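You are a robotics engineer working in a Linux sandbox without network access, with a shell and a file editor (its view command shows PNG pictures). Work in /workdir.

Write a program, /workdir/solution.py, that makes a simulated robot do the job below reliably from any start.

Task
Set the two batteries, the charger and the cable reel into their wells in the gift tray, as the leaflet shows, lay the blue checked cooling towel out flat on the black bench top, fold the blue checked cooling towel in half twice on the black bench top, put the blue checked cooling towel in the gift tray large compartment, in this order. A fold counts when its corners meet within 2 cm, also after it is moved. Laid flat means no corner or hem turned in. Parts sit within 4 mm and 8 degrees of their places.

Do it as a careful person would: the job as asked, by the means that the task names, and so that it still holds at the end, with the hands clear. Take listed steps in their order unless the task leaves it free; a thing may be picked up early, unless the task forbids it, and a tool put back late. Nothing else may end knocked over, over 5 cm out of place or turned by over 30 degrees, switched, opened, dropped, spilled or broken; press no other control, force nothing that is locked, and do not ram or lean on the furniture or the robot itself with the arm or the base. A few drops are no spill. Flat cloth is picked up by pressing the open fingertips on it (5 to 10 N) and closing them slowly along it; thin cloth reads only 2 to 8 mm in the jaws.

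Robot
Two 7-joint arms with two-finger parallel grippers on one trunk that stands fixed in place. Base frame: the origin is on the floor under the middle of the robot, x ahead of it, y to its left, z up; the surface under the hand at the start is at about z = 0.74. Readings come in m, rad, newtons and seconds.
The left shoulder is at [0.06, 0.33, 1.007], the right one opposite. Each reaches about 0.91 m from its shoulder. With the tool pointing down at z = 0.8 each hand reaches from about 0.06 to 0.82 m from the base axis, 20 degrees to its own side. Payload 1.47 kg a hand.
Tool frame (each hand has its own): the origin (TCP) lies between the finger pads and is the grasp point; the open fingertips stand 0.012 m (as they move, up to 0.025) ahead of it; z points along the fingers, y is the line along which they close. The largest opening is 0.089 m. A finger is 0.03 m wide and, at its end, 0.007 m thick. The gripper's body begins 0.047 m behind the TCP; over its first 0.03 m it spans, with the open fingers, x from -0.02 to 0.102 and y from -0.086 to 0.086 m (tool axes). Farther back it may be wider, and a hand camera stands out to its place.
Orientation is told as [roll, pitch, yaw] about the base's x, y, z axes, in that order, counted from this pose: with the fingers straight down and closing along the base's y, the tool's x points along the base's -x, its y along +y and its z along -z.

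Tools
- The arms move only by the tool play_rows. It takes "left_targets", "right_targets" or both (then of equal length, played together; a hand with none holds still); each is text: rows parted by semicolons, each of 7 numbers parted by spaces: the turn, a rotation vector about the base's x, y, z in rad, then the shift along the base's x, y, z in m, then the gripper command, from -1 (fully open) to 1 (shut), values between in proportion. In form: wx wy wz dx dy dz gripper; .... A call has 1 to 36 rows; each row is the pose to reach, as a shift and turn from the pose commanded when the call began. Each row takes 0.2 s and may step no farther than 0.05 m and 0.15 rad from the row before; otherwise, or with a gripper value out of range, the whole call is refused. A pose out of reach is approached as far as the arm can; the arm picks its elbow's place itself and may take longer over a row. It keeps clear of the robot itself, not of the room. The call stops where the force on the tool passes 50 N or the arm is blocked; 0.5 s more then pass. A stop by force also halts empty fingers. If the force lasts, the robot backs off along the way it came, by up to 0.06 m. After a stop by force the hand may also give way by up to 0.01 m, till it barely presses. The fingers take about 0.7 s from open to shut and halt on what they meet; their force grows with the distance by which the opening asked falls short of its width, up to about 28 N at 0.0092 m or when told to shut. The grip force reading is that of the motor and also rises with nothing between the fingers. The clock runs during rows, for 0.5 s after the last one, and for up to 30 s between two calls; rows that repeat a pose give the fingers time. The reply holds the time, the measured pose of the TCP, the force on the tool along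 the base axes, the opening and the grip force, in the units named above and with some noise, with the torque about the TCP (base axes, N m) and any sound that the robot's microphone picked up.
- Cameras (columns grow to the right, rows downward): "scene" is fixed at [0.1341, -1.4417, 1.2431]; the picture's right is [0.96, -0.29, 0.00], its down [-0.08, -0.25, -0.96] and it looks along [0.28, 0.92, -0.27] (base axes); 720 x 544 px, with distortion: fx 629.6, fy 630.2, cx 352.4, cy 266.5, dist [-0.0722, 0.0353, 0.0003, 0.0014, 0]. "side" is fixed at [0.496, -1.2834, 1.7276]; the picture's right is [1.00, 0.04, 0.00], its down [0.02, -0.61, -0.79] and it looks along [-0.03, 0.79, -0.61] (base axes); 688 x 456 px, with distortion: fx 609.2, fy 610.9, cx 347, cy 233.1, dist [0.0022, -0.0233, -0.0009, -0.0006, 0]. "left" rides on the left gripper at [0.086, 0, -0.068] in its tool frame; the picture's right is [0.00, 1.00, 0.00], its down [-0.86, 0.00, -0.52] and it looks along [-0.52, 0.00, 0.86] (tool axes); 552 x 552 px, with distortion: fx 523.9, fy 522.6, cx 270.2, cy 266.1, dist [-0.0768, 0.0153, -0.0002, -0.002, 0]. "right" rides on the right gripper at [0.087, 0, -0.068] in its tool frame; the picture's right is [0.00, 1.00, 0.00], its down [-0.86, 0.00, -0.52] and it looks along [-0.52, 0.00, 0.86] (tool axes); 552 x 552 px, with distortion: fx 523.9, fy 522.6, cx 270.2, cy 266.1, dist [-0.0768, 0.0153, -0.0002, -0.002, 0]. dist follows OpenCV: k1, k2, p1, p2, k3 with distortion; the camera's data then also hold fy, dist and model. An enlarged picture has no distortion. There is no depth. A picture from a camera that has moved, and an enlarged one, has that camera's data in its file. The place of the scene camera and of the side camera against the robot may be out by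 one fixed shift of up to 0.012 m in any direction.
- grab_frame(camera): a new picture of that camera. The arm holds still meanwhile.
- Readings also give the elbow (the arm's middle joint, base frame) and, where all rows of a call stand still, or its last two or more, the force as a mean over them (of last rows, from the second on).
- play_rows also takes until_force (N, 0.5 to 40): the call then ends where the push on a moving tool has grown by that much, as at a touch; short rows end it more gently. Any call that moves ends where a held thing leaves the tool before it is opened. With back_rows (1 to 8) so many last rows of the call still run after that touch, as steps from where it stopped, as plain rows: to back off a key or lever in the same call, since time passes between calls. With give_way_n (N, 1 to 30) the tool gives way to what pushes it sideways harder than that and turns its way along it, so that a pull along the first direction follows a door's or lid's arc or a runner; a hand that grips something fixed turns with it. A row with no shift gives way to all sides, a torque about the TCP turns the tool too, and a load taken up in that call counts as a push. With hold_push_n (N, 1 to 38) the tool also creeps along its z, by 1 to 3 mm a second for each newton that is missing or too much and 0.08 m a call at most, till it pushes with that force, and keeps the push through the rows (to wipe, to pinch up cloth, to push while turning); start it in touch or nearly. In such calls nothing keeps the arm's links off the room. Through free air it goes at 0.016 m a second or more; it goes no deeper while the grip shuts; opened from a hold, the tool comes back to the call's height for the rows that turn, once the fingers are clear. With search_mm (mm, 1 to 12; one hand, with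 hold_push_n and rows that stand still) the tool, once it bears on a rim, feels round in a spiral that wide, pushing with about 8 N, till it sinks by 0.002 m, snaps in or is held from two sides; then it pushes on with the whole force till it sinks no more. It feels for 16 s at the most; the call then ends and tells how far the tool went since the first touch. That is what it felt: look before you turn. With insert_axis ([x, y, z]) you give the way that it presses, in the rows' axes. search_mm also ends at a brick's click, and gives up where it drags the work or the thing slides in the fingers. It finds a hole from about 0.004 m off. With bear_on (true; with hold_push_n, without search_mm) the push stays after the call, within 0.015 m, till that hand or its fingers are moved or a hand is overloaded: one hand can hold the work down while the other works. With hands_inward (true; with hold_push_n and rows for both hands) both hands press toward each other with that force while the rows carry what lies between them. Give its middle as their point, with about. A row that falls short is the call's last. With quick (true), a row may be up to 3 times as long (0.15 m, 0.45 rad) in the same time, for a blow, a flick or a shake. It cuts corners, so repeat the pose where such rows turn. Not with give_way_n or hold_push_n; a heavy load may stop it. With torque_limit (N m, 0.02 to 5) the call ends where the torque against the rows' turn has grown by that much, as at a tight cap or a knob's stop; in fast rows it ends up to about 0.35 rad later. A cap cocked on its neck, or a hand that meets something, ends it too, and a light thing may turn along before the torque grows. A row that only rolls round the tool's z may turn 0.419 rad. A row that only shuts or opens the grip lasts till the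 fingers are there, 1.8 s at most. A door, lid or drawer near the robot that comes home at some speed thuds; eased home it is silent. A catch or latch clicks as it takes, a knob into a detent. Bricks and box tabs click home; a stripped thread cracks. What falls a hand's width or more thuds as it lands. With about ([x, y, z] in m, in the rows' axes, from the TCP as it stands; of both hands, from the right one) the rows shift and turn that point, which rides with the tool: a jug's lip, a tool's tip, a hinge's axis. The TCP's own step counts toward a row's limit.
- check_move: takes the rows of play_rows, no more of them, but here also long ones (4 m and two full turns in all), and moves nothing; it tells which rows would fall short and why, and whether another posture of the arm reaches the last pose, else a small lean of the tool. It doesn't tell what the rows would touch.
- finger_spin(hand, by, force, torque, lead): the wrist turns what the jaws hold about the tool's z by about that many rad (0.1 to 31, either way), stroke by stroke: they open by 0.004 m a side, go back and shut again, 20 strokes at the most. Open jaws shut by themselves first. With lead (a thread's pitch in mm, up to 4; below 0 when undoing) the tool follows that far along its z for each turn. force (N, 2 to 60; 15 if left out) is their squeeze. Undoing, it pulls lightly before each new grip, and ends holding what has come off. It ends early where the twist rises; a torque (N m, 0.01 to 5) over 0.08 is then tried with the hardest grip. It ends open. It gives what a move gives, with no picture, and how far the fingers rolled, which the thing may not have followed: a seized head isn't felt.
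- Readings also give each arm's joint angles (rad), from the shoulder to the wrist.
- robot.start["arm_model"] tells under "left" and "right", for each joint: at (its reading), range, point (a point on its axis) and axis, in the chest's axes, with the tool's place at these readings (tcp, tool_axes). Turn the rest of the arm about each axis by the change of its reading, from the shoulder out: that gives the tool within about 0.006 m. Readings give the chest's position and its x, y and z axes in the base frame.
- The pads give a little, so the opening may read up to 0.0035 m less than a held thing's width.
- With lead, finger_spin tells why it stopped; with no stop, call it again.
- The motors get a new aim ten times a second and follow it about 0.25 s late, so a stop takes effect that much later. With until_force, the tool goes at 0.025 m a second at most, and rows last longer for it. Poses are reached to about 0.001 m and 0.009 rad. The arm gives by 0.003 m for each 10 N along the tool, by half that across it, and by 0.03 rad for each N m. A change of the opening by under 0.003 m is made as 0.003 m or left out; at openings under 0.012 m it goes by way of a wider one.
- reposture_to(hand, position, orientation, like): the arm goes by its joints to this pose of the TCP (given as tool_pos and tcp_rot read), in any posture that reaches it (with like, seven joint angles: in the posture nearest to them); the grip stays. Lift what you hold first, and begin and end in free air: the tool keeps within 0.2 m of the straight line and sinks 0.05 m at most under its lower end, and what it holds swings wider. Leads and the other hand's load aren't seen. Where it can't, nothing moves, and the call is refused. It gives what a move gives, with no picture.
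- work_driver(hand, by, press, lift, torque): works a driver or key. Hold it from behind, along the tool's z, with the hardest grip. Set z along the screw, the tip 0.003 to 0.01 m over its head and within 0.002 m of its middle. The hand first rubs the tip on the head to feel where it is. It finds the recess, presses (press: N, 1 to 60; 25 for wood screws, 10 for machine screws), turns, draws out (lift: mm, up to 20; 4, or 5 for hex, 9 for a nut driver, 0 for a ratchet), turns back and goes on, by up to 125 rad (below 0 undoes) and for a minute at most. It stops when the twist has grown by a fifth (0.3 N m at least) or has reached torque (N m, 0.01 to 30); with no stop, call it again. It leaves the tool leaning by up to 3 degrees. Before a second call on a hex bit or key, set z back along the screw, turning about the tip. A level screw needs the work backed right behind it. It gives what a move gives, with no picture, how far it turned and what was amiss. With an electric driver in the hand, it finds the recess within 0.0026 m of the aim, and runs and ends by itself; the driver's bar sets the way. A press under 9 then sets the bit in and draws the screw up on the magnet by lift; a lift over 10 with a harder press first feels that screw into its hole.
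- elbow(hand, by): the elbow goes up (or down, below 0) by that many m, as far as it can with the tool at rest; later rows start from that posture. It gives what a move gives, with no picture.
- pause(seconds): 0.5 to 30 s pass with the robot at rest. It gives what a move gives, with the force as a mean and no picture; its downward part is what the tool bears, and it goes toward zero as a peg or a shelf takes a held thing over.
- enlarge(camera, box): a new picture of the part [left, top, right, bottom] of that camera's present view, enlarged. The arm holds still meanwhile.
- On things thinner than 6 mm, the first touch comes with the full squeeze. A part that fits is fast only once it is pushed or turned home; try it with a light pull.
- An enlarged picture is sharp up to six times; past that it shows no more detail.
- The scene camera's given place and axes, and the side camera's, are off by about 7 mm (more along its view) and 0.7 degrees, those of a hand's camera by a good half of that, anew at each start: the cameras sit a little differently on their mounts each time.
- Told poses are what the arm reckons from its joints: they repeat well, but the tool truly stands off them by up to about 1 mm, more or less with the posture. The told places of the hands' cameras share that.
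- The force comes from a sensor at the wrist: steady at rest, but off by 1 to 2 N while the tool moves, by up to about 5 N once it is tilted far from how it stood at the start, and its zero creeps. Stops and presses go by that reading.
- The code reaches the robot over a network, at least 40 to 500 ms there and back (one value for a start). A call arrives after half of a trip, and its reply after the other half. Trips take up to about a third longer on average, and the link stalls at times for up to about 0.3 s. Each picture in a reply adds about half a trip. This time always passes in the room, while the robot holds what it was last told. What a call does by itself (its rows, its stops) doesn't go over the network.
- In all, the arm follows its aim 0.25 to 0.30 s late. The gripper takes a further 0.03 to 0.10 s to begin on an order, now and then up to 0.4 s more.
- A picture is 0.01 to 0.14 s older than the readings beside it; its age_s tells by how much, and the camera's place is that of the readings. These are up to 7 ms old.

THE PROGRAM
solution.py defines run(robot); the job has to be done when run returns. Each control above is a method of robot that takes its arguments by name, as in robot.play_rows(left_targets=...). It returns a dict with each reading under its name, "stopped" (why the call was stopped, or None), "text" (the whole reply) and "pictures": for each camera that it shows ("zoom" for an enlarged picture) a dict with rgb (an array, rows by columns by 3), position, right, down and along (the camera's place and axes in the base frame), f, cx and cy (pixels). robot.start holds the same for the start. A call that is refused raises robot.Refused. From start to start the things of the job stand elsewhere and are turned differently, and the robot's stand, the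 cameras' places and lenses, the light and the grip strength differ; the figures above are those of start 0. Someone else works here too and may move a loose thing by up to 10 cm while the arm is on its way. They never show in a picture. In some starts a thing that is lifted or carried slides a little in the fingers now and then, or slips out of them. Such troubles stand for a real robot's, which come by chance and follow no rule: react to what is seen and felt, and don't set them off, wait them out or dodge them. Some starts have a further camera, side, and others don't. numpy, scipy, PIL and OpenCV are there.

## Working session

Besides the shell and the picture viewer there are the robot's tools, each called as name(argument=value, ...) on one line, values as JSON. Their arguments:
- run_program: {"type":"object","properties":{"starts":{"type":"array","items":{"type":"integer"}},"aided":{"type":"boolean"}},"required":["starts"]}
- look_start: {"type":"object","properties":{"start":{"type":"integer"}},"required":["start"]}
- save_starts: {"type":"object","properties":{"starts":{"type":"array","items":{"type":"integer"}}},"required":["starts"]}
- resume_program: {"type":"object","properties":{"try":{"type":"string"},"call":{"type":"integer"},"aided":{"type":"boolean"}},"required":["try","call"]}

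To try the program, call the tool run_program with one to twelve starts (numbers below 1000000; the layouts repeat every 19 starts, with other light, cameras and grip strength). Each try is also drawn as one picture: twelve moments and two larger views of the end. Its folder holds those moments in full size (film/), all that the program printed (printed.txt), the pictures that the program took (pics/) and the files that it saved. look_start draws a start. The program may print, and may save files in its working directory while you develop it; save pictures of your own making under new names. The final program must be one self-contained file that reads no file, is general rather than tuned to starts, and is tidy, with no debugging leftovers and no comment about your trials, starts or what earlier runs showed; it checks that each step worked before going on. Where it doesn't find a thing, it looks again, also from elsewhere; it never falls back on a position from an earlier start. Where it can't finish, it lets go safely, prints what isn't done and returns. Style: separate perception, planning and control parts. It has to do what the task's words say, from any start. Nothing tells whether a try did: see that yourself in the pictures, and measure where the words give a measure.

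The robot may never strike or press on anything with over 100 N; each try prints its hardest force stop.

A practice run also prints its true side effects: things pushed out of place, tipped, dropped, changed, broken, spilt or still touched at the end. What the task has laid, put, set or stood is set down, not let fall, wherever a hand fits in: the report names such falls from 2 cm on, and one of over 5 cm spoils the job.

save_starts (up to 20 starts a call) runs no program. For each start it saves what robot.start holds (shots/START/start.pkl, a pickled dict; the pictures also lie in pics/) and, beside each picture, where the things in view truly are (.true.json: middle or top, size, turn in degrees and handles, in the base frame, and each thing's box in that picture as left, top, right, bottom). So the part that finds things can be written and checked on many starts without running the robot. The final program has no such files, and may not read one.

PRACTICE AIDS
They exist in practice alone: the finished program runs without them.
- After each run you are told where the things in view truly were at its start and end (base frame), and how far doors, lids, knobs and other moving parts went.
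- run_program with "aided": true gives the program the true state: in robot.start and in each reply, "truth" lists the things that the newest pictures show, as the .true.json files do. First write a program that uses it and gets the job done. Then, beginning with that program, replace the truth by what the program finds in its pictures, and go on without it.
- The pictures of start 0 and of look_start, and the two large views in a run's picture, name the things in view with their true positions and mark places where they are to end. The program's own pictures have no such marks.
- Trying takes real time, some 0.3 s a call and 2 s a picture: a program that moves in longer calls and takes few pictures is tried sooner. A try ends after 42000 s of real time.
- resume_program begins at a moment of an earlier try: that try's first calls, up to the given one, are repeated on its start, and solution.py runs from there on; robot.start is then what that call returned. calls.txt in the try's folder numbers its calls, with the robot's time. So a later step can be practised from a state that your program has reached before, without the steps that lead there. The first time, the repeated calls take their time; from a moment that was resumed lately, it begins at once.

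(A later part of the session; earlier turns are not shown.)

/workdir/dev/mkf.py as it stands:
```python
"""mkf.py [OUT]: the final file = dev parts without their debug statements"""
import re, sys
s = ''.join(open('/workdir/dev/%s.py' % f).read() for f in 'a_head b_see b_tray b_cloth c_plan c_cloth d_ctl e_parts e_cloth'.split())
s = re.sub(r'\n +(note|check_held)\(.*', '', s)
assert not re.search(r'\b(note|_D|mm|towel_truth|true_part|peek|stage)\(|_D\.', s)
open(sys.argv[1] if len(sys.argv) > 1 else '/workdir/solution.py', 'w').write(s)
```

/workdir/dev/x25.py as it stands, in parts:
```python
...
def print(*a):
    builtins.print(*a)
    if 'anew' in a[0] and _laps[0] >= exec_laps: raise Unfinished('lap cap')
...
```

run_program(starts=[133,135,136,139,140,142,144,147,153,154,155,159], aided=true)

```text
start 133: the program crashed; ended at 1236 s after 670 calls; force stops 0; side effects: none; picture: runs/103_start133/film.png
truly, at the start (base frame, m): gift battery middle [0.278, 0.015, 0.749], turned 154.0 degrees; gift battery middle [0.258, -0.27, 0.749], turned -28.0 degrees; charger middle [0.265, -0.406, 0.751], turned -78.0 degrees; cable reel middle [0.434, -0.031, 0.749], turned -34.0 degrees; blue checked cooling towel middle [0.558, 0.331, 0.759], its own corners [[0.511, 0.412, 0.741], [0.466, 0.367, 0.741], [0.682, 0.285, 0.746], [0.694, 0.401, 0.741]], 30% lying open; black bench top top [0.57, 0.03, 0.74], turned 90.0 degrees; gift tray large compartment top [0.46, -0.241, 0.744], turned -90.0 degrees; gift tray middle [0.46, -0.29, 0.755], turned -90.0 degrees; leaflet middle [0.734, -0.309, 0.873], turned -87.0 degrees
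truly, at the end (base frame, m): gift battery middle [0.366, -0.391, 0.754], turned 0.0 degrees; gift battery middle [0.407, -0.389, 0.753], turned 0.0 degrees; charger middle [0.467, -0.39, 0.755], turned -90.0 degrees; cable reel middle [0.538, -0.388, 0.753], turned -34.0 degrees; blue checked cooling towel middle [0.422, 0.206, 0.741], its own corners [[0.569, 0.02, 0.753], [0.287, 0.011, 0.75], [0.274, 0.399, 0.747], [0.561, 0.402, 0.746]], 100% lying open; black bench top top [0.57, 0.03, 0.74], turned 90.0 degrees; gift tray large compartment top [0.46, -0.241, 0.744], turned -90.0 degrees; gift tray middle [0.46, -0.29, 0.755], turned -90.0 degrees
Traceback (most recent call last):
  File "solution.py", line 2544, in run
    raise RuntimeError('debug build')
RuntimeError: debug build

start 135: the program crashed; ended at 1036 s after 560 calls; force stops 0; side effects: none; picture: runs/103_start135/film.png
truly, at the start (base frame, m): gift battery middle [0.488, 0.038, 0.749], turned -98.0 degrees; gift battery middle [0.417, -0.225, 0.749], turned 79.0 degrees; charger middle [0.423, -0.382, 0.751], turned -110.0 degrees; cable reel middle [0.576, -0.104, 0.749], turned 63.0 degrees; blue checked cooling towel middle [0.65, 0.381, 0.758], its own corners [[0.583, 0.434, 0.741], [0.541, 0.366, 0.741], [0.757, 0.375, 0.742], [0.744, 0.485, 0.741]], 29% lying open; black bench top top [0.72, -0.02, 0.74], turned 90.0 degrees; gift tray large compartment top [0.61, -0.291, 0.744], turned -90.0 degrees; gift tray middle [0.61, -0.34, 0.755], turned -90.0 degrees
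truly, at the end (base frame, m): gift battery middle [0.558, -0.44, 0.753], turned 0.0 degrees; gift battery middle [0.517, -0.441, 0.753], turned 0.0 degrees; charger middle [0.618, -0.44, 0.755], turned -90.0 degrees; cable reel middle [0.689, -0.439, 0.753], turned 62.0 degrees; blue checked cooling towel middle [0.542, 0.121, 0.741], its own corners [[0.694, -0.067, 0.751], [0.405, -0.081, 0.741], [0.39, 0.314, 0.741], [0.679, 0.318, 0.751]], 100% lying open; black bench top top [0.72, -0.02, 0.74], turned 90.0 degrees; gift tray large compartment top [0.61, -0.291, 0.744], turned -90.0 degrees
Traceback (most recent call last):
  File "solution.py", line 2544, in run
    raise RuntimeError('debug build')
RuntimeError: debug build

start 136: the program crashed; ended at 1296 s after 733 calls; force stops 0; side effects: none; picture: runs/103_start136/film.png
truly, at the start (base frame, m): gift battery middle [0.286, -0.175, 0.749], turned 32.0 degrees; gift battery middle [0.322, -0.037, 0.749], turned 176.0 degrees; charger middle [0.314, -0.354, 0.751], turned 91.0 degrees; cable reel middle [0.31, 0.077, 0.749], turned -21.0 degrees; blue checked cooling towel middle [0.591, 0.446, 0.757], its own corners [[0.529, 0.506, 0.741], [0.492, 0.44, 0.741], [0.719, 0.453, 0.742], [0.753, 0.472, 0.741]], 29% lying open; black bench top top [0.62, 0.13, 0.74], turned 90.0 degrees; gift tray large compartment top [0.51, -0.141, 0.744], turned -90.0 degrees; gift tray middle [0.51, -0.19, 0.755], turned -90.0 degrees; leaflet middle [0.849, -0.127, 0.873], turned -93.0 degrees
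truly, at the end (base frame, m): gift battery middle [0.458, -0.289, 0.753], turned 0.0 degrees; gift battery middle [0.415, -0.288, 0.753], turned 0.0 degrees; charger middle [0.519, -0.29, 0.755], turned -90.0 degrees; cable reel middle [0.59, -0.288, 0.753], turned -56.0 degrees; blue checked cooling towel middle [0.501, 0.267, 0.745], its own corners [[0.299, 0.396, 0.744], [0.578, 0.429, 0.751], [0.563, 0.088, 0.751], [0.569, 0.297, 0.743]], 54% lying open; black bench top top [0.62, 0.13, 0.74], turned 90.0 degrees; gift tray large compartment top [0.51, -0.14, 0.744], turned -90.0 degrees
Traceback (most recent call last):
  File "solution.py", line 2544, in run
    raise RuntimeError('debug build')
RuntimeError: debug build

start 139: the program crashed; ended at 1145 s after 656 calls; force stops 0; side effects: none; picture: runs/103_start139/film.png
truly, at the start (base frame, m): gift battery middle [0.492, 0.223, 0.749], turned -96.0 degrees; gift battery middle [0.323, -0.044, 0.749], turned -94.0 degrees; charger middle [0.322, -0.263, 0.751], turned 9.0 degrees; cable reel middle [0.473, 0.093, 0.749], turned -98.0 degrees; blue checked cooling towel middle [0.56, 0.485, 0.757], its own corners [[0.533, 0.569, 0.741], [0.462, 0.522, 0.741], [0.642, 0.404, 0.749], [0.724, 0.524, 0.741]], 32% lying open; black bench top top [0.62, 0.13, 0.74], turned 90.0 degrees; gift tray large compartment top [0.51, -0.141, 0.744], turned -90.0 degrees; gift tray middle [0.51, -0.19, 0.755], turned -90.0 degrees; leaflet middle [0.77, -0.144, 0.873], turned -93.0 degrees
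truly, at the end (base frame, m): gift battery middle [0.416, -0.291, 0.753], turned 0.0 degrees; gift battery middle [0.459, -0.291, 0.753], turned 0.0 degrees; charger middle [0.519, -0.291, 0.755], turned -90.0 degrees; cable reel middle [0.59, -0.29, 0.753], turned -100.0 degrees; blue checked cooling towel middle [0.442, 0.228, 0.741], its own corners [[0.596, 0.04, 0.752], [0.306, 0.027, 0.744], [0.289, 0.42, 0.741], [0.579, 0.426, 0.75]], 100% lying open; black bench top top [0.62, 0.13, 0.74], turned 90.0 degrees; gift tray large compartment top [0.51, -0.141, 0.744], turned -90.0 degrees
Traceback (most recent call last):
  File "solution.py", line 2544, in run
    raise RuntimeError('debug build')
RuntimeError: debug build

start 140: the program crashed; ended at 1271 s after 571 calls; force stops 0; side effects: none; picture: runs/103_start140/film.png
truly, at the start (base frame, m): gift battery middle [0.409, 0.118, 0.749], turned -82.0 degrees; gift battery middle [0.265, -0.27, 0.749], turned -175.0 degrees; charger middle [0.384, -0.498, 0.751], turned 147.0 degrees; cable reel middle [0.284, -0.079, 0.749], turned -93.0 degrees; blue checked cooling towel middle [0.419, 0.325, 0.758], its own corners [[0.397, 0.416, 0.741], [0.326, 0.383, 0.741], [0.5, 0.247, 0.741], [0.558, 0.369, 0.741]], 27% lying open; black bench top top [0.57, 0.03, 0.74], turned 90.0 degrees; gift tray large compartment top [0.46, -0.241, 0.744], turned -90.0 degrees; gift tray middle [0.46, -0.29, 0.755], turned -90.0 degrees; leaflet middle [0.78, -0.241, 0.873], turned -100.0 degrees
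truly, at the end (base frame, m): gift battery middle [0.367, -0.391, 0.753], turned -1.0 degrees; gift battery middle [0.407, -0.391, 0.753], turned 0.0 degrees; charger middle [0.469, -0.391, 0.755], turned -90.0 degrees; cable reel middle [0.541, -0.39, 0.753], turned -133.0 degrees; blue checked cooling towel middle [0.425, 0.207, 0.741], its own corners [[0.283, 0.008, 0.741], [0.565, 0.024, 0.75], [0.564, 0.401, 0.753], [0.279, 0.402, 0.742]], 100% lying open; black bench top top [0.57, 0.03, 0.74], turned 90.0 degrees; gift tray large compartment top [0.46, -0.241, 0.744], turned -90.0 degrees; gift tray middle [0.46, -0.29, 0.755], turned -90.0 degrees
Traceback (most recent call last):
  File "solution.py", line 2544, in run
    raise RuntimeError('debug build')
RuntimeError: debug build

start 142: the program crashed; ended at 1226 s after 657 calls; force stops 0; side effects: none; picture: runs/103_start142/film.png
truly, at the start (base frame, m): gift battery middle [0.348, 0.13, 0.749], turned 67.0 degrees; gift battery middle [0.258, -0.061, 0.749], turned 134.0 degrees; charger middle [0.29, -0.245, 0.751], turned -84.0 degrees; cable reel middle [0.391, 0.022, 0.749], turned -31.0 degrees; blue checked cooling towel middle [0.494, 0.434, 0.76], its own corners [[0.416, 0.488, 0.742], [0.397, 0.412, 0.741], [0.63, 0.461, 0.741], [0.601, 0.529, 0.741]], 27% lying open; black bench top top [0.57, 0.13, 0.74], turned 90.0 degrees; gift tray large compartment top [0.46, -0.141, 0.744], turned -90.0 degrees; gift tray middle [0.46, -0.19, 0.755], turned -90.0 degrees; leaflet middle [0.746, -0.04, 0.873], turned -86.0 degrees
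truly, at the end (base frame, m): gift battery middle [0.407, -0.291, 0.754], turned -1.0 degrees; gift battery middle [0.364, -0.29, 0.753], turned -1.0 degrees; charger middle [0.467, -0.291, 0.755], turned -90.0 degrees; cable reel middle [0.538, -0.29, 0.753], turned -33.0 degrees; blue checked cooling towel middle [0.426, 0.246, 0.742], its own corners [[0.569, 0.443, 0.742], [0.282, 0.431, 0.751], [0.285, 0.043, 0.741], [0.575, 0.06, 0.748]], 98% lying open; black bench top top [0.57, 0.13, 0.74], turned 90.0 degrees; gift tray large compartment top [0.46, -0.141, 0.744], turned -90.0 degrees
Not done: the towel flat, folded twice and into the tray (time cap)
Traceback (most recent call last):
  File "solution.py", line 2544, in run
    raise RuntimeError('debug build')
RuntimeError: debug build

start 144: the program crashed; ended at 1277 s after 709 calls; force stops 0; side effects: none; picture: runs/103_start144/film.png
truly, at the start (base frame, m): gift battery middle [0.49, -0.01, 0.749], turned -141.0 degrees; gift battery middle [0.355, -0.306, 0.749], turned -179.0 degrees; charger middle [0.358, -0.419, 0.751], turned -47.0 degrees; cable reel middle [0.409, 0.049, 0.749], turned -171.0 degrees; blue checked cooling towel middle [0.617, 0.351, 0.758], its own corners [[0.564, 0.42, 0.741], [0.512, 0.369, 0.741], [0.723, 0.357, 0.741], [0.75, 0.43, 0.741]], 32% lying open; black bench top top [0.67, 0.03, 0.74], turned 90.0 degrees; gift tray large compartment top [0.56, -0.241, 0.744], turned -90.0 degrees; gift tray middle [0.56, -0.29, 0.755], turned -90.0 degrees; leaflet middle [0.842, -0.231, 0.873], turned -98.0 degrees
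truly, at the end (base frame, m): gift battery middle [0.465, -0.388, 0.753], turned 0.0 degrees; gift battery middle [0.508, -0.388, 0.754], turned 0.0 degrees; charger middle [0.569, -0.389, 0.755], turned -90.0 degrees; cable reel middle [0.64, -0.39, 0.753], turned -179.0 degrees; blue checked cooling towel middle [0.497, 0.198, 0.741], its own corners [[0.641, 0.391, 0.746], [0.358, 0.39, 0.75], [0.35, 0.003, 0.741], [0.641, 0.001, 0.747]], 99% lying open; black bench top top [0.67, 0.03, 0.74], turned 90.0 degrees; gift tray large compartment top [0.56, -0.24, 0.744], turned -90.0 degrees
Traceback (most recent call last):
  File "solution.py", line 2544, in run
    raise RuntimeError('debug build')
RuntimeError: debug build

start 147: the program crashed; ended at 1364 s after 721 calls; force stops 0; side effects: none; picture: runs/103_start147/film.png
truly, at the start (base frame, m): gift battery middle [0.526, 0.139, 0.749], turned 128.0 degrees; gift battery middle [0.4, 0.003, 0.749], turned -158.0 degrees; charger middle [0.355, -0.36, 0.751], turned -145.0 degrees; cable reel middle [0.369, -0.113, 0.749], turned -49.0 degrees; blue checked cooling towel middle [0.56, 0.375, 0.76], its own corners [[0.518, 0.443, 0.741], [0.476, 0.399, 0.741], [0.688, 0.355, 0.741], [0.681, 0.423, 0.746]], 24% lying open; black bench top top [0.67, 0.08, 0.74], turned 90.0 degrees; gift tray large compartment top [0.56, -0.191, 0.744], turned -90.0 degrees; gift tray middle [0.56, -0.24, 0.755], turned -90.0 degrees; leaflet middle [0.832, -0.09, 0.873], turned -85.0 degrees
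truly, at the end (base frame, m): gift battery middle [0.508, -0.341, 0.754], turned 0.0 degrees; gift battery middle [0.465, -0.34, 0.754], turned 0.0 degrees; charger middle [0.568, -0.34, 0.755], turned -90.0 degrees; cable reel middle [0.64, -0.34, 0.753], turned 40.0 degrees; blue checked cooling towel middle [0.486, 0.189, 0.742], its own corners [[0.633, 0.019, 0.748], [0.356, -0.007, 0.75], [0.34, 0.38, 0.746], [0.619, 0.38, 0.75]], 96% lying open; black bench top top [0.67, 0.08, 0.74], turned 90.0 degrees; gift tray large compartment top [0.56, -0.191, 0.744], turned -90.0 degrees
Traceback (most recent call last):
  File "solution.py", line 2544, in run
    raise RuntimeError('debug build')
RuntimeError: debug build

start 153: the program crashed; ended at 1360 s after 755 calls; force stops 0; side effects: none; picture: runs/103_start153/film.png
truly, at the start (base frame, m): gift battery middle [0.539, -0.101, 0.749], turned 150.0 degrees; gift battery middle [0.404, -0.262, 0.749], turned -50.0 degrees; charger middle [0.418, -0.407, 0.751], turned -82.0 degrees; cable reel middle [0.51, 0.066, 0.749], turned -112.0 degrees; blue checked cooling towel middle [0.574, 0.339, 0.76], its own corners [[0.513, 0.396, 0.742], [0.474, 0.321, 0.741], [0.713, 0.323, 0.746], [0.672, 0.421, 0.741]], 24% lying open; black bench top top [0.72, -0.02, 0.74], turned 90.0 degrees; gift tray large compartment top [0.61, -0.291, 0.744], turned -90.0 degrees; gift tray middle [0.61, -0.34, 0.755], turned -90.0 degrees
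truly, at the end (base frame, m): gift battery middle [0.516, -0.441, 0.754], turned 1.0 degrees; gift battery middle [0.557, -0.438, 0.753], turned 0.0 degrees; charger middle [0.618, -0.44, 0.755], turned -90.0 degrees; cable reel middle [0.688, -0.439, 0.753], turned -111.0 degrees; blue checked cooling towel middle [0.543, 0.143, 0.741], its own corners [[0.689, 0.334, 0.742], [0.401, 0.341, 0.741], [0.395, -0.053, 0.741], [0.675, -0.041, 0.749]], 100% lying open; black bench top top [0.72, -0.02, 0.74], turned 90.0 degrees; gift tray large compartment top [0.61, -0.291, 0.744], turned -90.0 degrees
Traceback (most recent call last):
  File "solution.py", line 2544, in run
    raise RuntimeError('debug build')
RuntimeError: debug build

start 154: the program crashed; ended at 1209 s after 666 calls; force stops 0; side effects: none; picture: runs/103_start154/film.png
truly, at the start (base frame, m): gift battery middle [0.488, 0.038, 0.749], turned -98.0 degrees; gift battery middle [0.417, -0.225, 0.749], turned 79.0 degrees; charger middle [0.423, -0.382, 0.751], turned -110.0 degrees; cable reel middle [0.576, -0.104, 0.749], turned 63.0 degrees; blue checked cooling towel middle [0.65, 0.381, 0.758], its own corners [[0.583, 0.434, 0.741], [0.541, 0.366, 0.741], [0.757, 0.375, 0.742], [0.744, 0.485, 0.741]], 29% lying open; black bench top top [0.72, -0.02, 0.74], turned 90.0 degrees; gift tray large compartment top [0.61, -0.291, 0.744], turned -90.0 degrees; gift tray middle [0.61, -0.34, 0.755], turned -90.0 degrees
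truly, at the end (base frame, m): gift battery middle [0.559, -0.439, 0.754], turned 0.0 degrees; gift battery middle [0.515, -0.44, 0.753], turned 0.0 degrees; charger middle [0.619, -0.441, 0.755], turned -90.0 degrees; cable reel middle [0.691, -0.44, 0.753], turned 61.0 degrees; blue checked cooling towel middle [0.541, 0.121, 0.741], its own corners [[0.398, 0.316, 0.741], [0.675, 0.306, 0.752], [0.685, -0.067, 0.751], [0.406, -0.071, 0.75]], 99% lying open; black bench top top [0.72, -0.02, 0.74], turned 90.0 degrees; gift tray large compartment top [0.61, -0.291, 0.744], turned -90.0 degrees
Not done: the towel flat, folded twice and into the tray (time cap)
Traceback (most recent call last):
  File "solution.py", line 2544, in run
    raise RuntimeError('debug build')
RuntimeError: debug build

start 155: the program crashed; ended at 1330 s after 682 calls; force stops 0; side effects: none; picture: runs/103_start155/film.png
truly, at the start (base frame, m): gift battery middle [0.286, -0.175, 0.749], turned 32.0 degrees; gift battery middle [0.322, -0.037, 0.749], turned 176.0 degrees; charger middle [0.314, -0.354, 0.751], turned 91.0 degrees; cable reel middle [0.31, 0.077, 0.749], turned -21.0 degrees; blue checked cooling towel middle [0.591, 0.446, 0.757], its own corners [[0.529, 0.505, 0.741], [0.493, 0.44, 0.741], [0.719, 0.452, 0.742], [0.753, 0.472, 0.741]], 29% lying open; black bench top top [0.62, 0.13, 0.74], turned 90.0 degrees; gift tray large compartment top [0.51, -0.141, 0.744], turned -90.0 degrees; gift tray middle [0.51, -0.19, 0.755], turned -90.0 degrees; leaflet middle [0.849, -0.127, 0.873], turned -93.0 degrees
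truly, at the end (base frame, m): gift battery middle [0.459, -0.29, 0.753], turned 0.0 degrees; gift battery middle [0.416, -0.289, 0.754], turned 0.0 degrees; charger middle [0.519, -0.29, 0.755], turned -91.0 degrees; cable reel middle [0.591, -0.29, 0.753], turned -94.0 degrees; blue checked cooling towel middle [0.444, 0.228, 0.741], its own corners [[0.595, 0.041, 0.751], [0.31, 0.028, 0.741], [0.29, 0.419, 0.741], [0.582, 0.424, 0.749]], 100% lying open; black bench top top [0.62, 0.13, 0.74], turned 90.0 degrees; gift tray large compartment top [0.51, -0.141, 0.744], turned -90.0 degrees
Traceback (most recent call last):
  File "solution.py", line 2544, in run
    raise RuntimeError('debug build')
RuntimeError: debug build

start 159: the program crashed; ended at 1304 s after 665 calls; force stops 0; side effects: none; picture: runs/103_start159/film.png
truly, at the start (base frame, m): gift battery middle [0.409, 0.118, 0.749], turned -82.0 degrees; gift battery middle [0.265, -0.27, 0.749], turned -175.0 degrees; charger middle [0.384, -0.498, 0.751], turned 147.0 degrees; cable reel middle [0.284, -0.079, 0.749], turned -93.0 degrees; blue checked cooling towel middle [0.419, 0.325, 0.758], its own corners [[0.397, 0.416, 0.741], [0.326, 0.383, 0.741], [0.5, 0.247, 0.741], [0.558, 0.369, 0.741]], 27% lying open; black bench top top [0.57, 0.03, 0.74], turned 90.0 degrees; gift tray large compartment top [0.46, -0.241, 0.744], turned -90.0 degrees; gift tray middle [0.46, -0.29, 0.755], turned -90.0 degrees; leaflet middle [0.78, -0.241, 0.873], turned -100.0 degrees
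truly, at the end (base frame, m): gift battery middle [0.367, -0.393, 0.754], turned 0.0 degrees; gift battery middle [0.409, -0.391, 0.754], turned 0.0 degrees; charger middle [0.469, -0.392, 0.755], turned -90.0 degrees; cable reel middle [0.539, -0.391, 0.753], turned -132.0 degrees; blue checked cooling towel middle [0.429, 0.208, 0.741], its own corners [[0.289, 0.007, 0.744], [0.564, 0.031, 0.758], [0.563, 0.396, 0.756], [0.279, 0.402, 0.741]], 100% lying open; black bench top top [0.57, 0.03, 0.74], turned 90.0 degrees; gift tray large compartment top [0.46, -0.242, 0.744], turned -90.0 degrees; gift tray middle [0.46, -0.291, 0.755], turned -90.0 degrees
Traceback (most recent call last):
  File "solution.py", line 2544, in run
    raise RuntimeError('debug build')
RuntimeError: debug build
```

```bash
cd /workdir/runs; for s in 133 135 136 139 140 142 144 147 153 154 155 159; do echo "--- $s $(grep ^edge 103_start$s/log.txt)"; grep -E "^(ST|CRASH|STOP|slipped|first)" 103_start$s/log.txt | cut -c1-130; done
```

```text
--- 133 edge 0.214 0.210 call 126
first True
ST laid50 42 NR1 b5 in4 z0 | FR0 b7 in8 z5 | FL3 b8 in15 z10 | NL2 b1 in1 z2
ST smooth 43 NR1 b5 in4 z0 | FR0 b7 in8 z5 | FL3 b1 in6 z10 | NL2 b1 in1 z2
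ST unc(36,3,13,0) 46 NR1 b5 in4 z0 | FR0 b7 in7 z4 | FL3 b5 in7 z4 | NL2 b1 in2 z2
ST laid90 49 NR0 b7 in5 z0 | FR1 b12 in16 z8 | FL2 b5 in10 z13 | NL3 b5 in5 z3
ST smooth 50 NR0 b7 in6 z0 | FR1 b6 in7 z9 | FL2 b4 in9 z13 | NL3 b5 in5 z3
ST unc(24,1,9,0) 53 NR0 b7 in5 z0 | FR1 b5 in8 z9 | FL2 b4 in10 z13 | NL3 b5 in5 z3
ST laid90 56 NR1 b5 in3 z0 | FR0 b7 in7 z4 | FL3 b10 in16 z9 | NL2 b5 in5 z0
ST smooth 57 NR1 b5 in3 z0 | FR0 b7 in7 z4 | FL3 b4 in8 z9 | NL2 b6 in6 z0
ST unc(44,3,20,0) 60 NR1 b5 in3 z0 | FR0 b7 in7 z4 | FL3 b9 in10 z3 | NL2 b6 in6 z0
ST laid50 63 NR0 b5 in5 z0 | FR1 b11 in16 z9 | FL2 b4 in5 z4 | NL3 b8 in9 z0
ST smooth 64 NR0 b5 in5 z0 | FR1 b4 in7 z9 | FL2 b4 in5 z4 | NL3 b8 in9 z0
ST unc(30,1,15,0) 67 NR0 b5 in5 z0 | FR1 b8 in7 z0 | FL2 b3 in5 z4 | NL3 b8 in9 z0
ST laid50 70 NR1 b7 in8 z8 | FR0 b8 in12 z14 | FL3 b10 in16 z9 | NL2 b4 in4 z0
ST smooth 71 NR1 b7 in8 z8 | FR0 b3 in4 z6 | FL3 b4 in7 z9 | NL2 b4 in4 z0
ST unc(30,3,0,20000) 74 NR1 b7 in9 z8 | FR0 b3 in3 z6 | FL3 b2 in6 z7 | NL2 b4 in4 z0
ST laid90 77 NR0 b4 in4 z0 | FR1 b17 in19 z10 | FL2 b7 in11 z12 | NL3 b6 in4 z0
ST smooth 78 NR0 b4 in4 z0 | FR1 b11 in11 z2 | FL2 b7 in11 z12 | NL3 b6 in5 z0
ST unc(30,3,8,0) 81 NR0 b4 in3 z0 | FR1 b10 in11 z0 | FL2 b7 in11 z11 | NL3 b6 in4 z0
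ST laid90 84 NR1 b9 in12 z9 | FR0 b8 in11 z12 | FL3 b10 in16 z9 | NL2 b4 in6 z5
ST smooth 85 NR1 b9 in13 z9 | FR0 b8 in12 z12 | FL3 b3 in7 z9 | NL2 b4 in6 z5
ST unc(36,3,13,0) 88 NR1 b9 in12 z9 | FR0 b7 in11 z12 | FL3 b7 in9 z5 | NL2 b4 in6 z6
--- 135 edge 0.364 0.126 call 121
first True
ST laid50 40 NR1 b11 in10 z1 | FR0 b10 in9 z8 | FL3 b13 in18 z10 | NL2 b2 in4 z3
ST smooth 41 NR1 b11 in11 z1 | FR0 b5 in5 z7 | FL3 b6 in9 z9 | NL2 b2 in3 z3
ST laid50 44 NR0 b6 in5 z0 | FR1 b12 in13 z10 | FL2 b4 in7 z10 | NL3 b6 in6 z0
ST smooth 45 NR0 b6 in5 z0 | FR1 b7 in6 z8 | FL2 b4 in7 z10 | NL3 b5 in6 z0
ST laid50 48 NR1 b8 in8 z0 | FR0 b7 in8 z8 | FL3 b13 in19 z10 | NL2 b6 in7 z0
ST smooth 49 NR1 b8 in8 z0 | FR0 b7 in8 z8 | FL3 b6 in9 z10 | NL2 b6 in7 z0
ST laid90 52 NR0 b6 in4 z0 | FR1 b11 in13 z8 | FL2 b1 in-6 z10 | NL3 b7 in5 z0
ST smooth 53 NR0 b6 in5 z0 | FR1 b6 in3 z9 | FL2 b2 in-7 z10 | NL3 b7 in5 z0
ST laid90 56 NR1 b4 in3 z0 | FR0 b10 in14 z17 | FL3 b9 in14 z9 | NL2 b4 in5 z0
ST smooth 57 NR1 b4 in3 z0 | FR0 b4 in5 z11 | FL3 b3 in6 z9 | NL2 b4 in5 z0
ST laid50 60 NR0 b4 in5 z0 | FR1 b12 in15 z8 | FL2 b11 in8 z0 | NL3 b4 in5 z0
ST smooth 61 NR0 b4 in4 z0 | FR1 b5 in6 z9 | FL2 b5 in4 z1 | NL3 b4 in4 z0
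ST laid50 64 NR1 b4 in4 z0 | FR0 b8 in11 z13 | FL3 b10 in15 z9 | NL2 b4 in6 z0
ST smooth 65 NR1 b4 in4 z0 | FR0 b5 in6 z10 | FL3 b3 in7 z10 | NL2 b4 in6 z0
--- 136 edge 0.266 0.232 call 203
first True
ST laid50 54 NR1 b9 in14 z9 | FR0 b7 in11 z13 | FL3 b10 in14 z9 | NL2 b1 in0 z3
ST smooth 55 NR1 b10 in13 z9 | FR0 b8 in11 z13 | FL3 b3 in6 z10 | NL2 b1 in1 z3
ST unc(30,1,15,0) 58 NR1 b10 in14 z9 | FR0 b8 in11 z14 | FL3 b7 in6 z4 | NL2 b1 in0 z3
ST laid50 61 NR0 b5 in5 z0 | FR1 b17 in18 z9 | FL2 b4 in7 z12 | NL3 b6 in7 z1
ST smooth 62 NR0 b5 in5 z0 | FR1 b11 in11 z2 | FL2 b4 in7 z11 | NL3 b6 in7 z1
ST unc(30,3,0,20000) 65 NR0 b5 in5 z0 | FR1 b11 in11 z0 | FL2 b4 in5 z9 | NL3 b6 in6 z1
ST laid90 68 NR1 b10 in13 z9 | FR0 b10 in15 z15 | FL3 b10 in15 z8 | NL2 b6 in5 z0
ST smooth 69 NR1 b10 in14 z9 | FR0 b2 in2 z5 | FL3 b4 in6 z8 | NL2 b6 in4 z0
ST unc(30,3,8,0) 72 NR1 b10 in14 z9 | FR0 b1 in2 z5 | FL3 b6 in7 z7 | NL2 b6 in4 z0
STOP stopped in row 15 (left hand): the held thing left the tool; the commanded pose is now the measured one 869.800 [0.571 0.414 
slipped 0.000 2.700
first True
first True
first True
first True
--- 139 edge 0.266 0.232 call 125
first True
ST laid50 41 NR1 b9 in11 z15 | FR0 b8 in9 z6 | FL3 b9 in16 z9 | NL2 b2 in0 z3
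ST smooth 42 NR1 b9 in11 z15 | FR0 b6 in7 z4 | FL3 b3 in8 z9 | NL2 b2 in0 z3
ST laid50 45 NR0 b5 in4 z0 | FR1 b12 in11 z0 | FL2 b2 in6 z10 | NL3 b3 in2 z0
ST smooth 46 NR0 b6 in4 z0 | FR1 b8 in7 z0 | FL2 b3 in6 z9 | NL3 b3 in2 z0
ST laid50 49 NR1 b6 in6 z8 | FR0 b9 in13 z15 | FL3 b11 in17 z9 | NL2 b6 in3 z0
ST smooth 50 NR1 b6 in7 z8 | FR0 b4 in6 z11 | FL3 b4 in8 z9 | NL2 b6 in3 z0
STOP stopped in row 9 (left hand): the held thing left the tool; the commanded pose is now the measured one 619.100 [0.35  0.387 1
slipped 0.700 1.900
first True
ST laid90 61 NR0 b5 in2 z0 | FR1 b14 in13 z0 | FL2 b1 in-1 z1 | NL3 b4 in3 z0
ST smooth 62 NR0 b4 in2 z0 | FR1 b11 in10 z0 | FL2 b1 in0 z1 | NL3 b4 in3 z0
ST laid90 65 NR1 b8 in8 z10 | FR0 b8 in9 z8 | FL3 b10 in16 z9 | NL2 b4 in0 z0
ST smooth 66 NR1 b8 in8 z10 | FR0 b4 in6 z6 | FL3 b3 in7 z9 | NL2 b3 in0 z0
ST laid50 69 NR0 b6 in3 z0 | FR1 b5 in3 z0 | FL2 b4 in10 z11 | NL3 b3 in3 z0
ST laid50 72 NR1 b5 in3 z3 | FR0 b12 in18 z19 | FL3 b10 in17 z8 | NL2 b5 in4 z0
ST smooth 73 NR1 b4 in2 z3 | FR0 b3 in6 z11 | FL3 b3 in8 z9 | NL2 b5 in3 z0
--- 140 edge 0.216 0.209 call 126
first True
ST laid50 42 NR1 b7 in8 z8 | FR0 b5 in7 z9 | FL3 b11 in18 z10 | NL2 b2 in0 z2
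ST smooth 43 NR1 b7 in8 z8 | FR0 b4 in6 z9 | FL3 b5 in9 z9 | NL2 b2 in1 z2
ST unc(24,1,9,0) 46 NR1 b7 in8 z8 | FR0 b4 in6 z9 | FL3 b9 in14 z9 | NL2 b2 in1 z2
ST laid50 49 NR0 b6 in4 z0 | FR1 b18 in19 z8 | FL2 b4 in8 z11 | NL3 b6 in4 z0
ST smooth 50 NR0 b5 in4 z0 | FR1 b11 in12 z1 | FL2 b4 in8 z11 | NL3 b5 in4 z0
ST unc(44,3,20,0) 53 NR0 b5 in4 z0 | FR1 b15 in15 z1 | FL2 b3 in5 z6 | NL3 b5 in4 z0
ST laid90 56 NR1 b11 in14 z9 | FR0 b10 in16 z18 | FL3 b10 in16 z8 | NL2 b6 in5 z0
ST smooth 57 NR1 b11 in14 z9 | FR0 b2 in4 z7 | FL3 b4 in8 z9 | NL2 b6 in5 z0
ST unc(30,1,15,0) 60 NR1 b11 in14 z9 | FR0 b2 in4 z7 | FL3 b10 in15 z10 | NL2 b6 in5 z0
ST laid90 63 NR0 b4 in3 z0 | FR1 b17 in18 z8 | FL2 b5 in7 z6 | NL3 b5 in5 z0
ST smooth 64 NR0 b3 in3 z0 | FR1 b11 in12 z1 | FL2 b5 in7 z6 | NL3 b5 in4 z0
ST unc(30,3,0,20000) 67 NR0 b3 in2 z0 | FR1 b11 in11 z0 | FL2 b5 in7 z5 | NL3 b5 in5 z0
ST laid50 70 NR1 b10 in13 z9 | FR0 b9 in12 z11 | FL3 b10 in16 z9 | NL2 b6 in6 z0
ST smooth 71 NR1 b10 in14 z9 | FR0 b7 in6 z3 | FL3 b3 in7 z9 | NL2 b6 in5 z0
ST unc(30,3,8,0) 74 NR1 b10 in14 z9 | FR0 b6 in6 z3 | FL3 b6 in6 z0 | NL2 b6 in5 z0
--- 142 edge 0.214 0.245 call 126
first True
ST laid50 42 NR1 b4 in4 z0 | FR0 b4 in8 z12 | FL3 b22 in28 z17 | NL2 b2 in0 z2
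ST smooth 43 NR1 b4 in3 z0 | FR0 b4 in8 z12 | FL3 b5 in9 z11 | NL2 b1 in1 z2
ST laid90 46 NR0 b6 in4 z0 | FR1 b12 in18 z9 | FL2 b4 in9 z13 | NL3 b7 in5 z3
ST smooth 47 NR0 b6 in4 z0 | FR1 b5 in9 z10 | FL2 b4 in9 z13 | NL3 b6 in6 z3
STOP stopped in row 16 (right hand): the held thing left the tool; the commanded pose is now the measured one 544.600 [0.551 0.432
slipped 2.800 0.000
first False
first False
first True
first True
first False
first True
first True
--- 144 edge 0.316 0.194 call 123
first True
ST laid50 37 NR1 b9 in14 z17 | FR0 b10 in12 z13 | FL3 b16 in29 z15 | NL2 b1 in1 z1
ST smooth 38 NR1 b8 in14 z17 | FR0 b3 in3 z8 | FL3 b4 in11 z15 | NL2 b1 in3 z1
ST unc(30,3,8,0) 41 NR1 b9 in15 z17 | FR0 b3 in3 z8 | FL3 b5 in7 z3 | NL2 b1 in2 z1
STOP stopped in row 10 (left hand): the held thing left the tool; the commanded pose is now the measured one 417.100 [0.407 0.349 
slipped 0.000 2.000
first True
ST laid50 50 NR3 b12 in12 z6 | FR2 b15 in13 z7 | FL1 b14 in24 z15 | NL0 b3 in8 z8
ST smooth 51 NR3 b11 in12 z6 | FR2 b5 in3 z4 | FL1 b6 in14 z16 | NL0 b3 in8 z8
ST unc(36,3,13,0) 54 NR3 b11 in12 z6 | FR2 b5 in2 z4 | FL1 b6 in8 z6 | NL0 b2 in8 z8
ST laid90 57 NR2 b5 in4 z0 | FR3 b6 in5 z8 | FL0 b6 in12 z12 | NL1 b8 in8 z0
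ST unc(24,1,9,0) 60 NR2 b5 in4 z0 | FR3 b5 in5 z7 | FL0 b7 in12 z12 | NL1 b7 in7 z0
ST laid90 63 NR3 b5 in3 z0 | FR2 b7 in10 z14 | FL1 b23 in35 z15 | NL0 b5 in7 z1
ST smooth 64 NR3 b5 in3 z0 | FR2 b8 in10 z14 | FL1 b5 in12 z14 | NL0 b5 in7 z1
ST unc(44,3,20,0) 67 NR3 b5 in3 z0 | FR2 b8 in10 z14 | FL1 b12 in15 z6 | NL0 b5 in7 z1
ST laid50 70 NR2 b5 in4 z0 | FR3 b10 in14 z9 | FL0 b8 in8 z0 | NL1 b9 in15 z10
ST smooth 71 NR2 b5 in3 z0 | FR3 b4 in5 z10 | FL0 b8 in8 z0 | NL1 b8 in15 z10
ST unc(30,1,15,0) 74 NR2 b5 in4 z0 | FR3 b7 in4 z3 | FL0 b7 in8 z0 | NL1 b7 in15 z10
ST laid50 77 NR3 b7 in5 z2 | FR2 b9 in12 z16 | FL1 b14 in19 z9 | NL0 b4 in9 z6
ST smooth 78 NR3 b6 in6 z2 | FR2 b4 in3 z9 | FL1 b10 in12 z1 | NL0 b4 in9 z6
ST unc(30,3,0,20000) 81 NR3 b7 in6 z2 | FR2 b4 in3 z9 | FL1 b10 in12 z0 | NL0 b5 in9 z6
ST laid90 84 NR2 b4 in4 z0 | FR3 b11 in13 z8 | FL0 b7 in10 z6 | NL1 b8 in15 z9
ST smooth 85 NR2 b4 in3 z0 | FR3 b5 in5 z9 | FL0 b7 in10 z6 | NL1 b8 in15 z9
ST unc(30,3,8,0) 88 NR2 b4 in4 z0 | FR3 b3 in2 z6 | FL0 b6 in9 z5 | NL1 b8 in15 z9
--- 147 edge 0.314 0.196 call 122
first True
first True
ST laid50 44 NR1 b10 in14 z9 | FR0 b10 in16 z17 | FL3 b10 in14 z8 | NL2 b1 in1 z4
ST smooth 45 NR1 b10 in13 z9 | FR0 b3 in6 z11 | FL3 b4 in5 z9 | NL2 b1 in1 z5
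ST laid50 48 NR0 b5 in3 z0 | FR1 b17 in19 z9 | FL2 b11 in9 z0 | NL3 b4 in3 z0
ST smooth 49 NR0 b5 in3 z0 | FR1 b11 in12 z1 | FL2 b7 in5 z0 | NL3 b3 in3 z0
ST laid50 52 NR1 b9 in13 z9 | FR0 b9 in15 z15 | FL3 b10 in15 z9 | NL2 b6 in3 z1
ST smooth 53 NR1 b9 in12 z9 | FR0 b3 in6 z10 | FL3 b4 in6 z9 | NL2 b6 in4 z1
ST laid90 56 NR0 b6 in3 z0 | FR1 b21 in23 z9 | FL2 b4 in2 z0 | NL3 b4 in2 z0
ST smooth 57 NR0 b5 in4 z0 | FR1 b12 in13 z1 | FL2 b4 in2 z0 | NL3 b4 in2 z0
first True
first True
first True
--- 153 edge 0.362 0.131 call 131
first False
first True
first False
ST laid50 53 NR2 b4 in5 z0 | FR3 b16 in21 z10 | FL0 b7 in6 z0 | NL1 b5 in4 z0
ST smooth 54 NR2 b4 in6 z0 | FR3 b10 in13 z2 | FL0 b8 in6 z0 | NL1 b5 in4 z0
ST unc(44,3,20,0) 57 NR2 b4 in6 z0 | FR3 b22 in33 z0 | FL0 b7 in5 z0 | NL1 b5 in3 z0
ST laid90 60 NR3 b10 in13 z8 | FR2 b11 in20 z16 | FL1 b14 in24 z11 | NL0 b5 in5 z3
ST smooth 61 NR3 b9 in13 z8 | FR2 b4 in9 z12 | FL1 b9 in14 z15 | NL0 b5 in5 z3
ST unc(30,1,15,0) 64 NR3 b9 in12 z8 | FR2 b4 in10 z12 | FL1 b8 in7 z5 | NL0 b6 in5 z3
ST laid90 67 NR2 b4 in5 z0 | FR3 b17 in20 z9 | FL0 b8 in8 z2 | NL1 b8 in6 z0
ST smooth 68 NR2 b4 in5 z0 | FR3 b9 in13 z5 | FL0 b8 in5 z0 | NL1 b7 in6 z0
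ST unc(30,3,0,20000) 71 NR2 b4 in6 z0 | FR3 b10 in13 z0 | FL0 b7 in5 z0 | NL1 b7 in5 z0
ST laid50 74 NR3 b9 in14 z9 | FR2 b8 in15 z14 | FL1 b10 in15 z9 | NL0 b6 in5 z3
ST smooth 75 NR3 b9 in14 z9 | FR2 b4 in7 z6 | FL1 b4 in7 z10 | NL0 b6 in5 z3
ST unc(30,3,8,0) 78 NR3 b9 in14 z9 | FR2 b4 in6 z6 | FL1 b4 in4 z4 | NL0 b5 in5 z3
ST laid50 81 NR2 b4 in5 z0 | FR3 b3 in4 z1 | FL0 b7 in5 z0 | NL1 b6 in4 z0
ST unc(36,3,13,0) 84 NR2 b5 in6 z0 | FR3 b7 in10 z1 | FL0 b7 in5 z0 | NL1 b5 in3 z0
ST laid90 87 NR3 b8 in8 z0 | FR2 b11 in19 z15 | FL1 b11 in16 z9 | NL0 b4 in3 z4
ST smooth 88 NR3 b7 in8 z0 | FR2 b4 in9 z12 | FL1 b5 in6 z9 | NL0 b4 in3 z4
ST unc(24,1,9,0) 91 NR3 b7 in8 z0 | FR2 b4 in10 z12 | FL1 b6 in6 z7 | NL0 b3 in3 z4
--- 154 edge 0.366 0.121 call 121
first True
ST laid50 40 NR1 b12 in18 z18 | FR0 b8 in12 z11 | FL3 b9 in16 z9 | NL2 b1 in0 z1
ST smooth 41 NR1 b12 in18 z18 | FR0 b6 in8 z8 | FL3 b3 in7 z9 | NL2 b1 in0 z1
STOP stopped in row 13 (left hand): the held thing left the tool; the commanded pose is now the measured one 428.600 [0.467 0.276 
slipped 0.300 2.100
first False
first False
first True
first True
ST laid90 60 NR1 b8 in7 z8 | FR0 b3 in6 z10 | FL3 b10 in17 z10 | NL2 b0 in0 z3
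ST smooth 61 NR1 b7 in8 z8 | FR0 b3 in6 z10 | FL3 b3 in7 z10 | NL2 b1 in0 z3
ST laid50 64 NR0 b4 in3 z1 | FR1 b8 in7 z0 | FL2 b3 in7 z11 | NL3 b3 in0 z0
ST smooth 65 NR0 b5 in3 z1 | FR1 b5 in4 z0 | FL2 b3 in8 z11 | NL3 b4 in1 z0
ST laid50 68 NR1 b4 in3 z6 | FR0 b6 in9 z11 | FL3 b10 in17 z9 | NL2 b6 in5 z0
ST smooth 69 NR1 b3 in3 z6 | FR0 b6 in9 z11 | FL3 b5 in8 z9 | NL2 b6 in4 z0
STOP stopped in row 14 (left hand): the held thing left the tool; the commanded pose is now the measured one 1049.800 [0.467 0.275
slipped 0.000 2.100
first True
--- 155 edge 0.268 0.230 call 133
first True
ST laid50 44 NR1 b3 in2 z2 | FR0 b7 in7 z3 | FL3 b10 in18 z10 | NL2 b1 in0 z1
ST smooth 45 NR1 b4 in2 z2 | FR0 b7 in7 z3 | FL3 b3 in8 z10 | NL2 b1 in0 z1
ST unc(30,3,0,20000) 48 NR1 b4 in2 z2 | FR0 b7 in7 z3 | FL3 b2 in5 z9 | NL2 b1 in1 z1
ST laid50 51 NR0 b5 in4 z0 | FR1 b12 in19 z14 | FL2 b4 in10 z12 | NL3 b2 in1 z0
ST smooth 52 NR0 b5 in4 z0 | FR1 b9 in10 z9 | FL2 b3 in8 z8 | NL3 b2 in0 z0
ST unc(30,3,8,0) 55 NR0 b6 in4 z0 | FR1 b7 in8 z6 | FL2 b3 in8 z8 | NL3 b2 in1 z0
ST laid50 58 NR1 b8 in5 z0 | FR0 b6 in7 z5 | FL3 b10 in16 z8 | NL2 b6 in5 z0
ST smooth 59 NR1 b8 in5 z0 | FR0 b7 in8 z5 | FL3 b4 in8 z8 | NL2 b6 in5 z0
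ST unc(36,3,13,0) 62 NR1 b7 in5 z0 | FR0 b6 in7 z6 | FL3 b7 in9 z5 | NL2 b6 in5 z0
ST laid90 65 NR0 b5 in4 z0 | FR1 b10 in18 z10 | FL2 b7 in9 z5 | NL3 b7 in7 z0
ST smooth 66 NR0 b5 in4 z0 | FR1 b5 in8 z11 | FL2 b7 in10 z5 | NL3 b7 in7 z0
ST unc(24,1,9,0) 69 NR0 b5 in4 z0 | FR1 b6 in9 z8 | FL2 b7 in9 z4 | NL3 b7 in7 z0
ST laid90 72 NR1 b8 in5 z0 | FR0 b8 in11 z11 | FL3 b9 in16 z9 | NL2 b7 in6 z0
ST smooth 73 NR1 b7 in5 z0 | FR0 b8 in11 z11 | FL3 b2 in7 z9 | NL2 b7 in5 z0
ST unc(44,3,20,0) 76 NR1 b7 in5 z0 | FR0 b7 in10 z10 | FL3 b4 in8 z6 | NL2 b8 in7 z0
ST laid50 79 NR0 b6 in5 z0 | FR1 b18 in30 z12 | FL2 b5 in11 z12 | NL3 b5 in6 z0
ST smooth 80 NR0 b6 in5 z0 | FR1 b10 in16 z16 | FL2 b5 in10 z12 | NL3 b6 in6 z0
ST unc(30,1,15,0) 83 NR0 b7 in5 z0 | FR1 b9 in14 z13 | FL2 b5 in11 z12 | NL3 b5 in5 z0
ST laid50 86 NR1 b8 in5 z0 | FR0 b8 in13 z15 | FL3 b12 in18 z8 | NL2 b5 in4 z0
ST smooth 87 NR1 b8 in5 z0 | FR0 b6 in8 z10 | FL3 b5 in10 z9 | NL2 b5 in4 z0
ST unc(30,3,0,20000) 90 NR1 b8 in5 z0 | FR0 b5 in8 z10 | FL3 b4 in8 z8 | NL2 b5 in3 z0
--- 159 edge 0.216 0.207 call 126
first True
ST laid50 42 NR1 b10 in13 z10 | FR0 b8 in8 z6 | FL3 b10 in17 z9 | NL2 b2 in1 z0
ST smooth 43 NR1 b10 in13 z10 | FR0 b7 in8 z6 | FL3 b3 in8 z9 | NL2 b2 in1 z0
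STOP stopped in row 6 (left hand): the held thing left the tool; the commanded pose is now the measured one 445.300 [0.313 0.362 1
slipped 0.000 2.800
first False
first False
first True
ST laid50 57 NR1 b4 in6 z10 | FR0 b7 in6 z0 | FL3 b9 in18 z10 | NL2 b3 in2 z0
ST smooth 58 NR1 b4 in6 z10 | FR0 b7 in6 z0 | FL3 b2 in8 z11 | NL2 b3 in3 z0
ST laid50 61 NR0 b6 in4 z3 | FR1 b12 in10 z0 | FL2 b5 in12 z14 | NL3 b2 in1 z0
ST smooth 62 NR0 b5 in4 z3 | FR1 b6 in5 z0 | FL2 b6 in12 z14 | NL3 b2 in1 z0
ST laid90 65 NR1 b6 in4 z2 | FR0 b9 in16 z18 | FL3 b11 in19 z10 | NL2 b4 in3 z0
ST smooth 66 NR1 b6 in4 z2 | FR0 b5 in6 z2 | FL3 b4 in9 z11 | NL2 b4 in3 z0
ST laid90 69 NR0 b5 in4 z3 | FR1 b16 in18 z9 | FL2 b8 in9 z4 | NL3 b5 in2 z0
ST smooth 70 NR0 b5 in4 z3 | FR1 b10 in11 z1 | FL2 b6 in7 z3 | NL3 b5 in2 z0
ST laid50 73 NR1 b10 in10 z9 | FR0 b12 in19 z21 | FL3 b11 in17 z8 | NL2 b5 in4 z0
ST smooth 74 NR1 b9 in10 z9 | FR0 b3 in3 z2 | FL3 b4 in8 z9 | NL2 b6 in4 z0
```

```bash
cd /workdir/runs; for s in 133 135 140 142 159 139; do echo "--- $s"; grep -E "^(check|hung|SHORT)" 103_start$s/log.txt | head -4 | cut -c1-300; done
```

```text
--- 133
check every row is in reach
hung ([0 0 0] [ 0.2 -1.   0.2]) ([ 0 -1  0] [0.  0.5 0.3])
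check every row is in reach
hung ([ 0  0 -1] [ 0.4 -0.5  0. ]) ([ 0 -1  0] [-0.3 -0.1 -0.2])
--- 135
check every row is in reach
hung ([1 0 0] [ 0.1 -0.7 -0.2]) ([-1 -1  0] [ 0.2  0.1 -0.5])
check every row is in reach
hung ([-1  1  0] [ 0.8 -1.  -0.1]) ([ 0  0 -1] [ 0.1  0.1 -0.2])
--- 140
check every row is in reach
hung ([0 0 1] [-0.1  0.3  0.5]) ([0 0 0] [ 0.2  0.3 -0.3])
check every row is in reach
hung ([ 0  1 -1] [0.4 0.1 0.6]) ([-1  0 -1] [ 0.6  0.3 -0.6])
--- 142
check every row is in reach
hung ([-1  0  0] [-0.1  0.  -0.2]) ([ 0 -1  0] [-0.6  0.7  0.3])
check every row is in reach
hung ([0 0 0] [-0.1  0.  -0.6]) ([0 0 0] [-0.2  0.8  0.2])
--- 159
check every row is in reach
hung ([ 0  1 -1] [ 0.  -0.3  0. ]) ([1 0 0] [ 0.2  0.5 -0.1])
check every row is in reach
hung ([0 0 1] [-0.2 -1.4 -0.1]) ([ 0 -1  0] [ 0.1  0.6 -0.1])
--- 139
check every row is in reach
hung ([0 0 0] [ 0.  -0.4 -0.4]) ([ 0  0 -1] [0.3 0.3 0.6])
check every row is in reach
hung ([0 1 0] [ 0.  -0.8  0. ]) ([0 0 0] [0.3 0.2 0.2])
```

```bash
cd /workdir/dev; python3 mkf.py; cmp ../solution.py old/sol102.py && cmp ../solution.py old/v102/solution.py && echo "identical to the program of run 102"
python3 -m py_compile ../solution.py && python3 lint.py ../solution.py | grep -v -E "unused local|self.hand|SPACING"
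echo "leftovers:"; grep -n -i -E "debug|truth|pickle|open\(|note\(|RuntimeError|trial|start [0-9]" ../solution.py
ls ../runs/102_start151; head -3 ../runs/102_start151/calls.txt
for s in $(seq 151 162); do echo "$s: left-tool $(grep -c -i 'left the tool' ../runs/102_start$s/calls.txt) | $(cat ../runs/102_start$s/printed.txt | tr '\n' ' ')"; done
python3 - <<'EOF'
import numpy as np
C={151:[[472,-367,748],[482,-376,770],[469,-366,745],[471,-367,747]],152:[[370,-164,754],[369,-166,747],[368,-173,749],[367,-172,747]],
153:[[517,-217,749],[515,-215,748],[513,-216,756],[512,-218,755]],154:[[509,-222,748],[507,-221,746],[508,-218,754],[506,-221,753]],
155:[[412,-73,747],[410,-67,746],[419,-66,750],[414,-76,753]],156:[[410,-112,747],[410,-112,745],[411,-110,754],[410,-112,754]],
157:[[409,-63,747],[411,-60,747],[411,-60,755],[409,-63,749]],158:[[419,-71,747],[415,-66,746],[412,-69,756],[410,-69,755]],
159:[[363,-172,747],[360,-168,745],[363,-166,753],[362,-170,752]],160:[[463,-212,749],[461,-212,748],[461,-209,754],[460,-210,753]],
161:[[364,-68,748],[364,-66,745],[366,-65,760],[363,-67,749]],162:[[423,-127,761],[420,-131,758],[434,-121,747],[428,-121,745]]}
for s,c in C.items():
    c=np.array(c,float); print(s,'3D %.1f plan %.1f'%(np.linalg.norm(c[:,None]-c,axis=2).max(),np.linalg.norm((c[:,None]-c)[...,:2],axis=2).max()))
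EOF
grep -n -i -E "WELLS|seat" b_tray.py | head
```

```text
identical to the program of run 102
lines 2284 longest 124
leftovers:
456:        trials = best + spacing * np.array(list(itertools.product(range(-count, count + 1), repeat=3)))
457:        at = np.clip(44 + trials @ levers.T, 0, 87.99)
460:        best = trials[scores.argmax()]
calls.txt
film
film.png
pics
printed.txt
solution.py
1 5.2 s play_rows
2 6.8 s play_rows
3 10.5 s play_rows
151: left-tool 0 | 
152: left-tool 0 | 
153: left-tool 0 | 
154: left-tool 0 | 
155: left-tool 0 | 
156: left-tool 0 | 
157: left-tool 0 | The towel is not neat on the bench: folding it anew. 
158: left-tool 0 | 
159: left-tool 0 | 
160: left-tool 0 | 
161: left-tool 0 | 
162: left-tool 0 | 
151 3D 29.9 plan 16.4
152 3D 11.0 plan 9.2
153 3D 8.3 plan 5.1
154 3D 8.6 plan 4.1
155 3D 12.1 plan 11.2
156 3D 9.3 plan 2.2
157 3D 8.8 plan 3.6
158 3D 12.2 plan 9.2
159 3D 8.8 plan 6.0
160 3D 6.7 plan 3.6
161 3D 15.2 plan 3.6
162 3D 20.4 plan 17.2
7:DIVIDER_Y, WELLS_Y, COMPARTMENT_Y = -0.0505, -0.0995, 0.049
9:WELLS = ((BATTERY, -0.094, math.pi / 2), (BATTERY, -0.052, math.pi / 2),
34:    for (kind, at, _), side, end in itertools.product(WELLS, (-1, 1), (-1, 1)):
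36:        walls += [((at + side * (x + 0.0027), WELLS_Y + end * 0.016),
37:                   (at + side * (x + 0.0027), WELLS_Y + end * (y - 0.001)), 0.0012, WELL_RIM),
38:                  ((at + side * 0.002, WELLS_Y + end * (y + 0.0027)),
39:                   (at + side * x, WELLS_Y + end * (y + 0.0027)), 0.0012, WELL_RIM)]
48:    """Where the tray stands. Its x axis runs along the row of wells, away from the robot."""
75:    def seat(self, well):
78:        return Part(kind, self.points([at, WELLS_Y, TRAY_FLOOR + kind.height / 2]), self.yaw + yaw)
```

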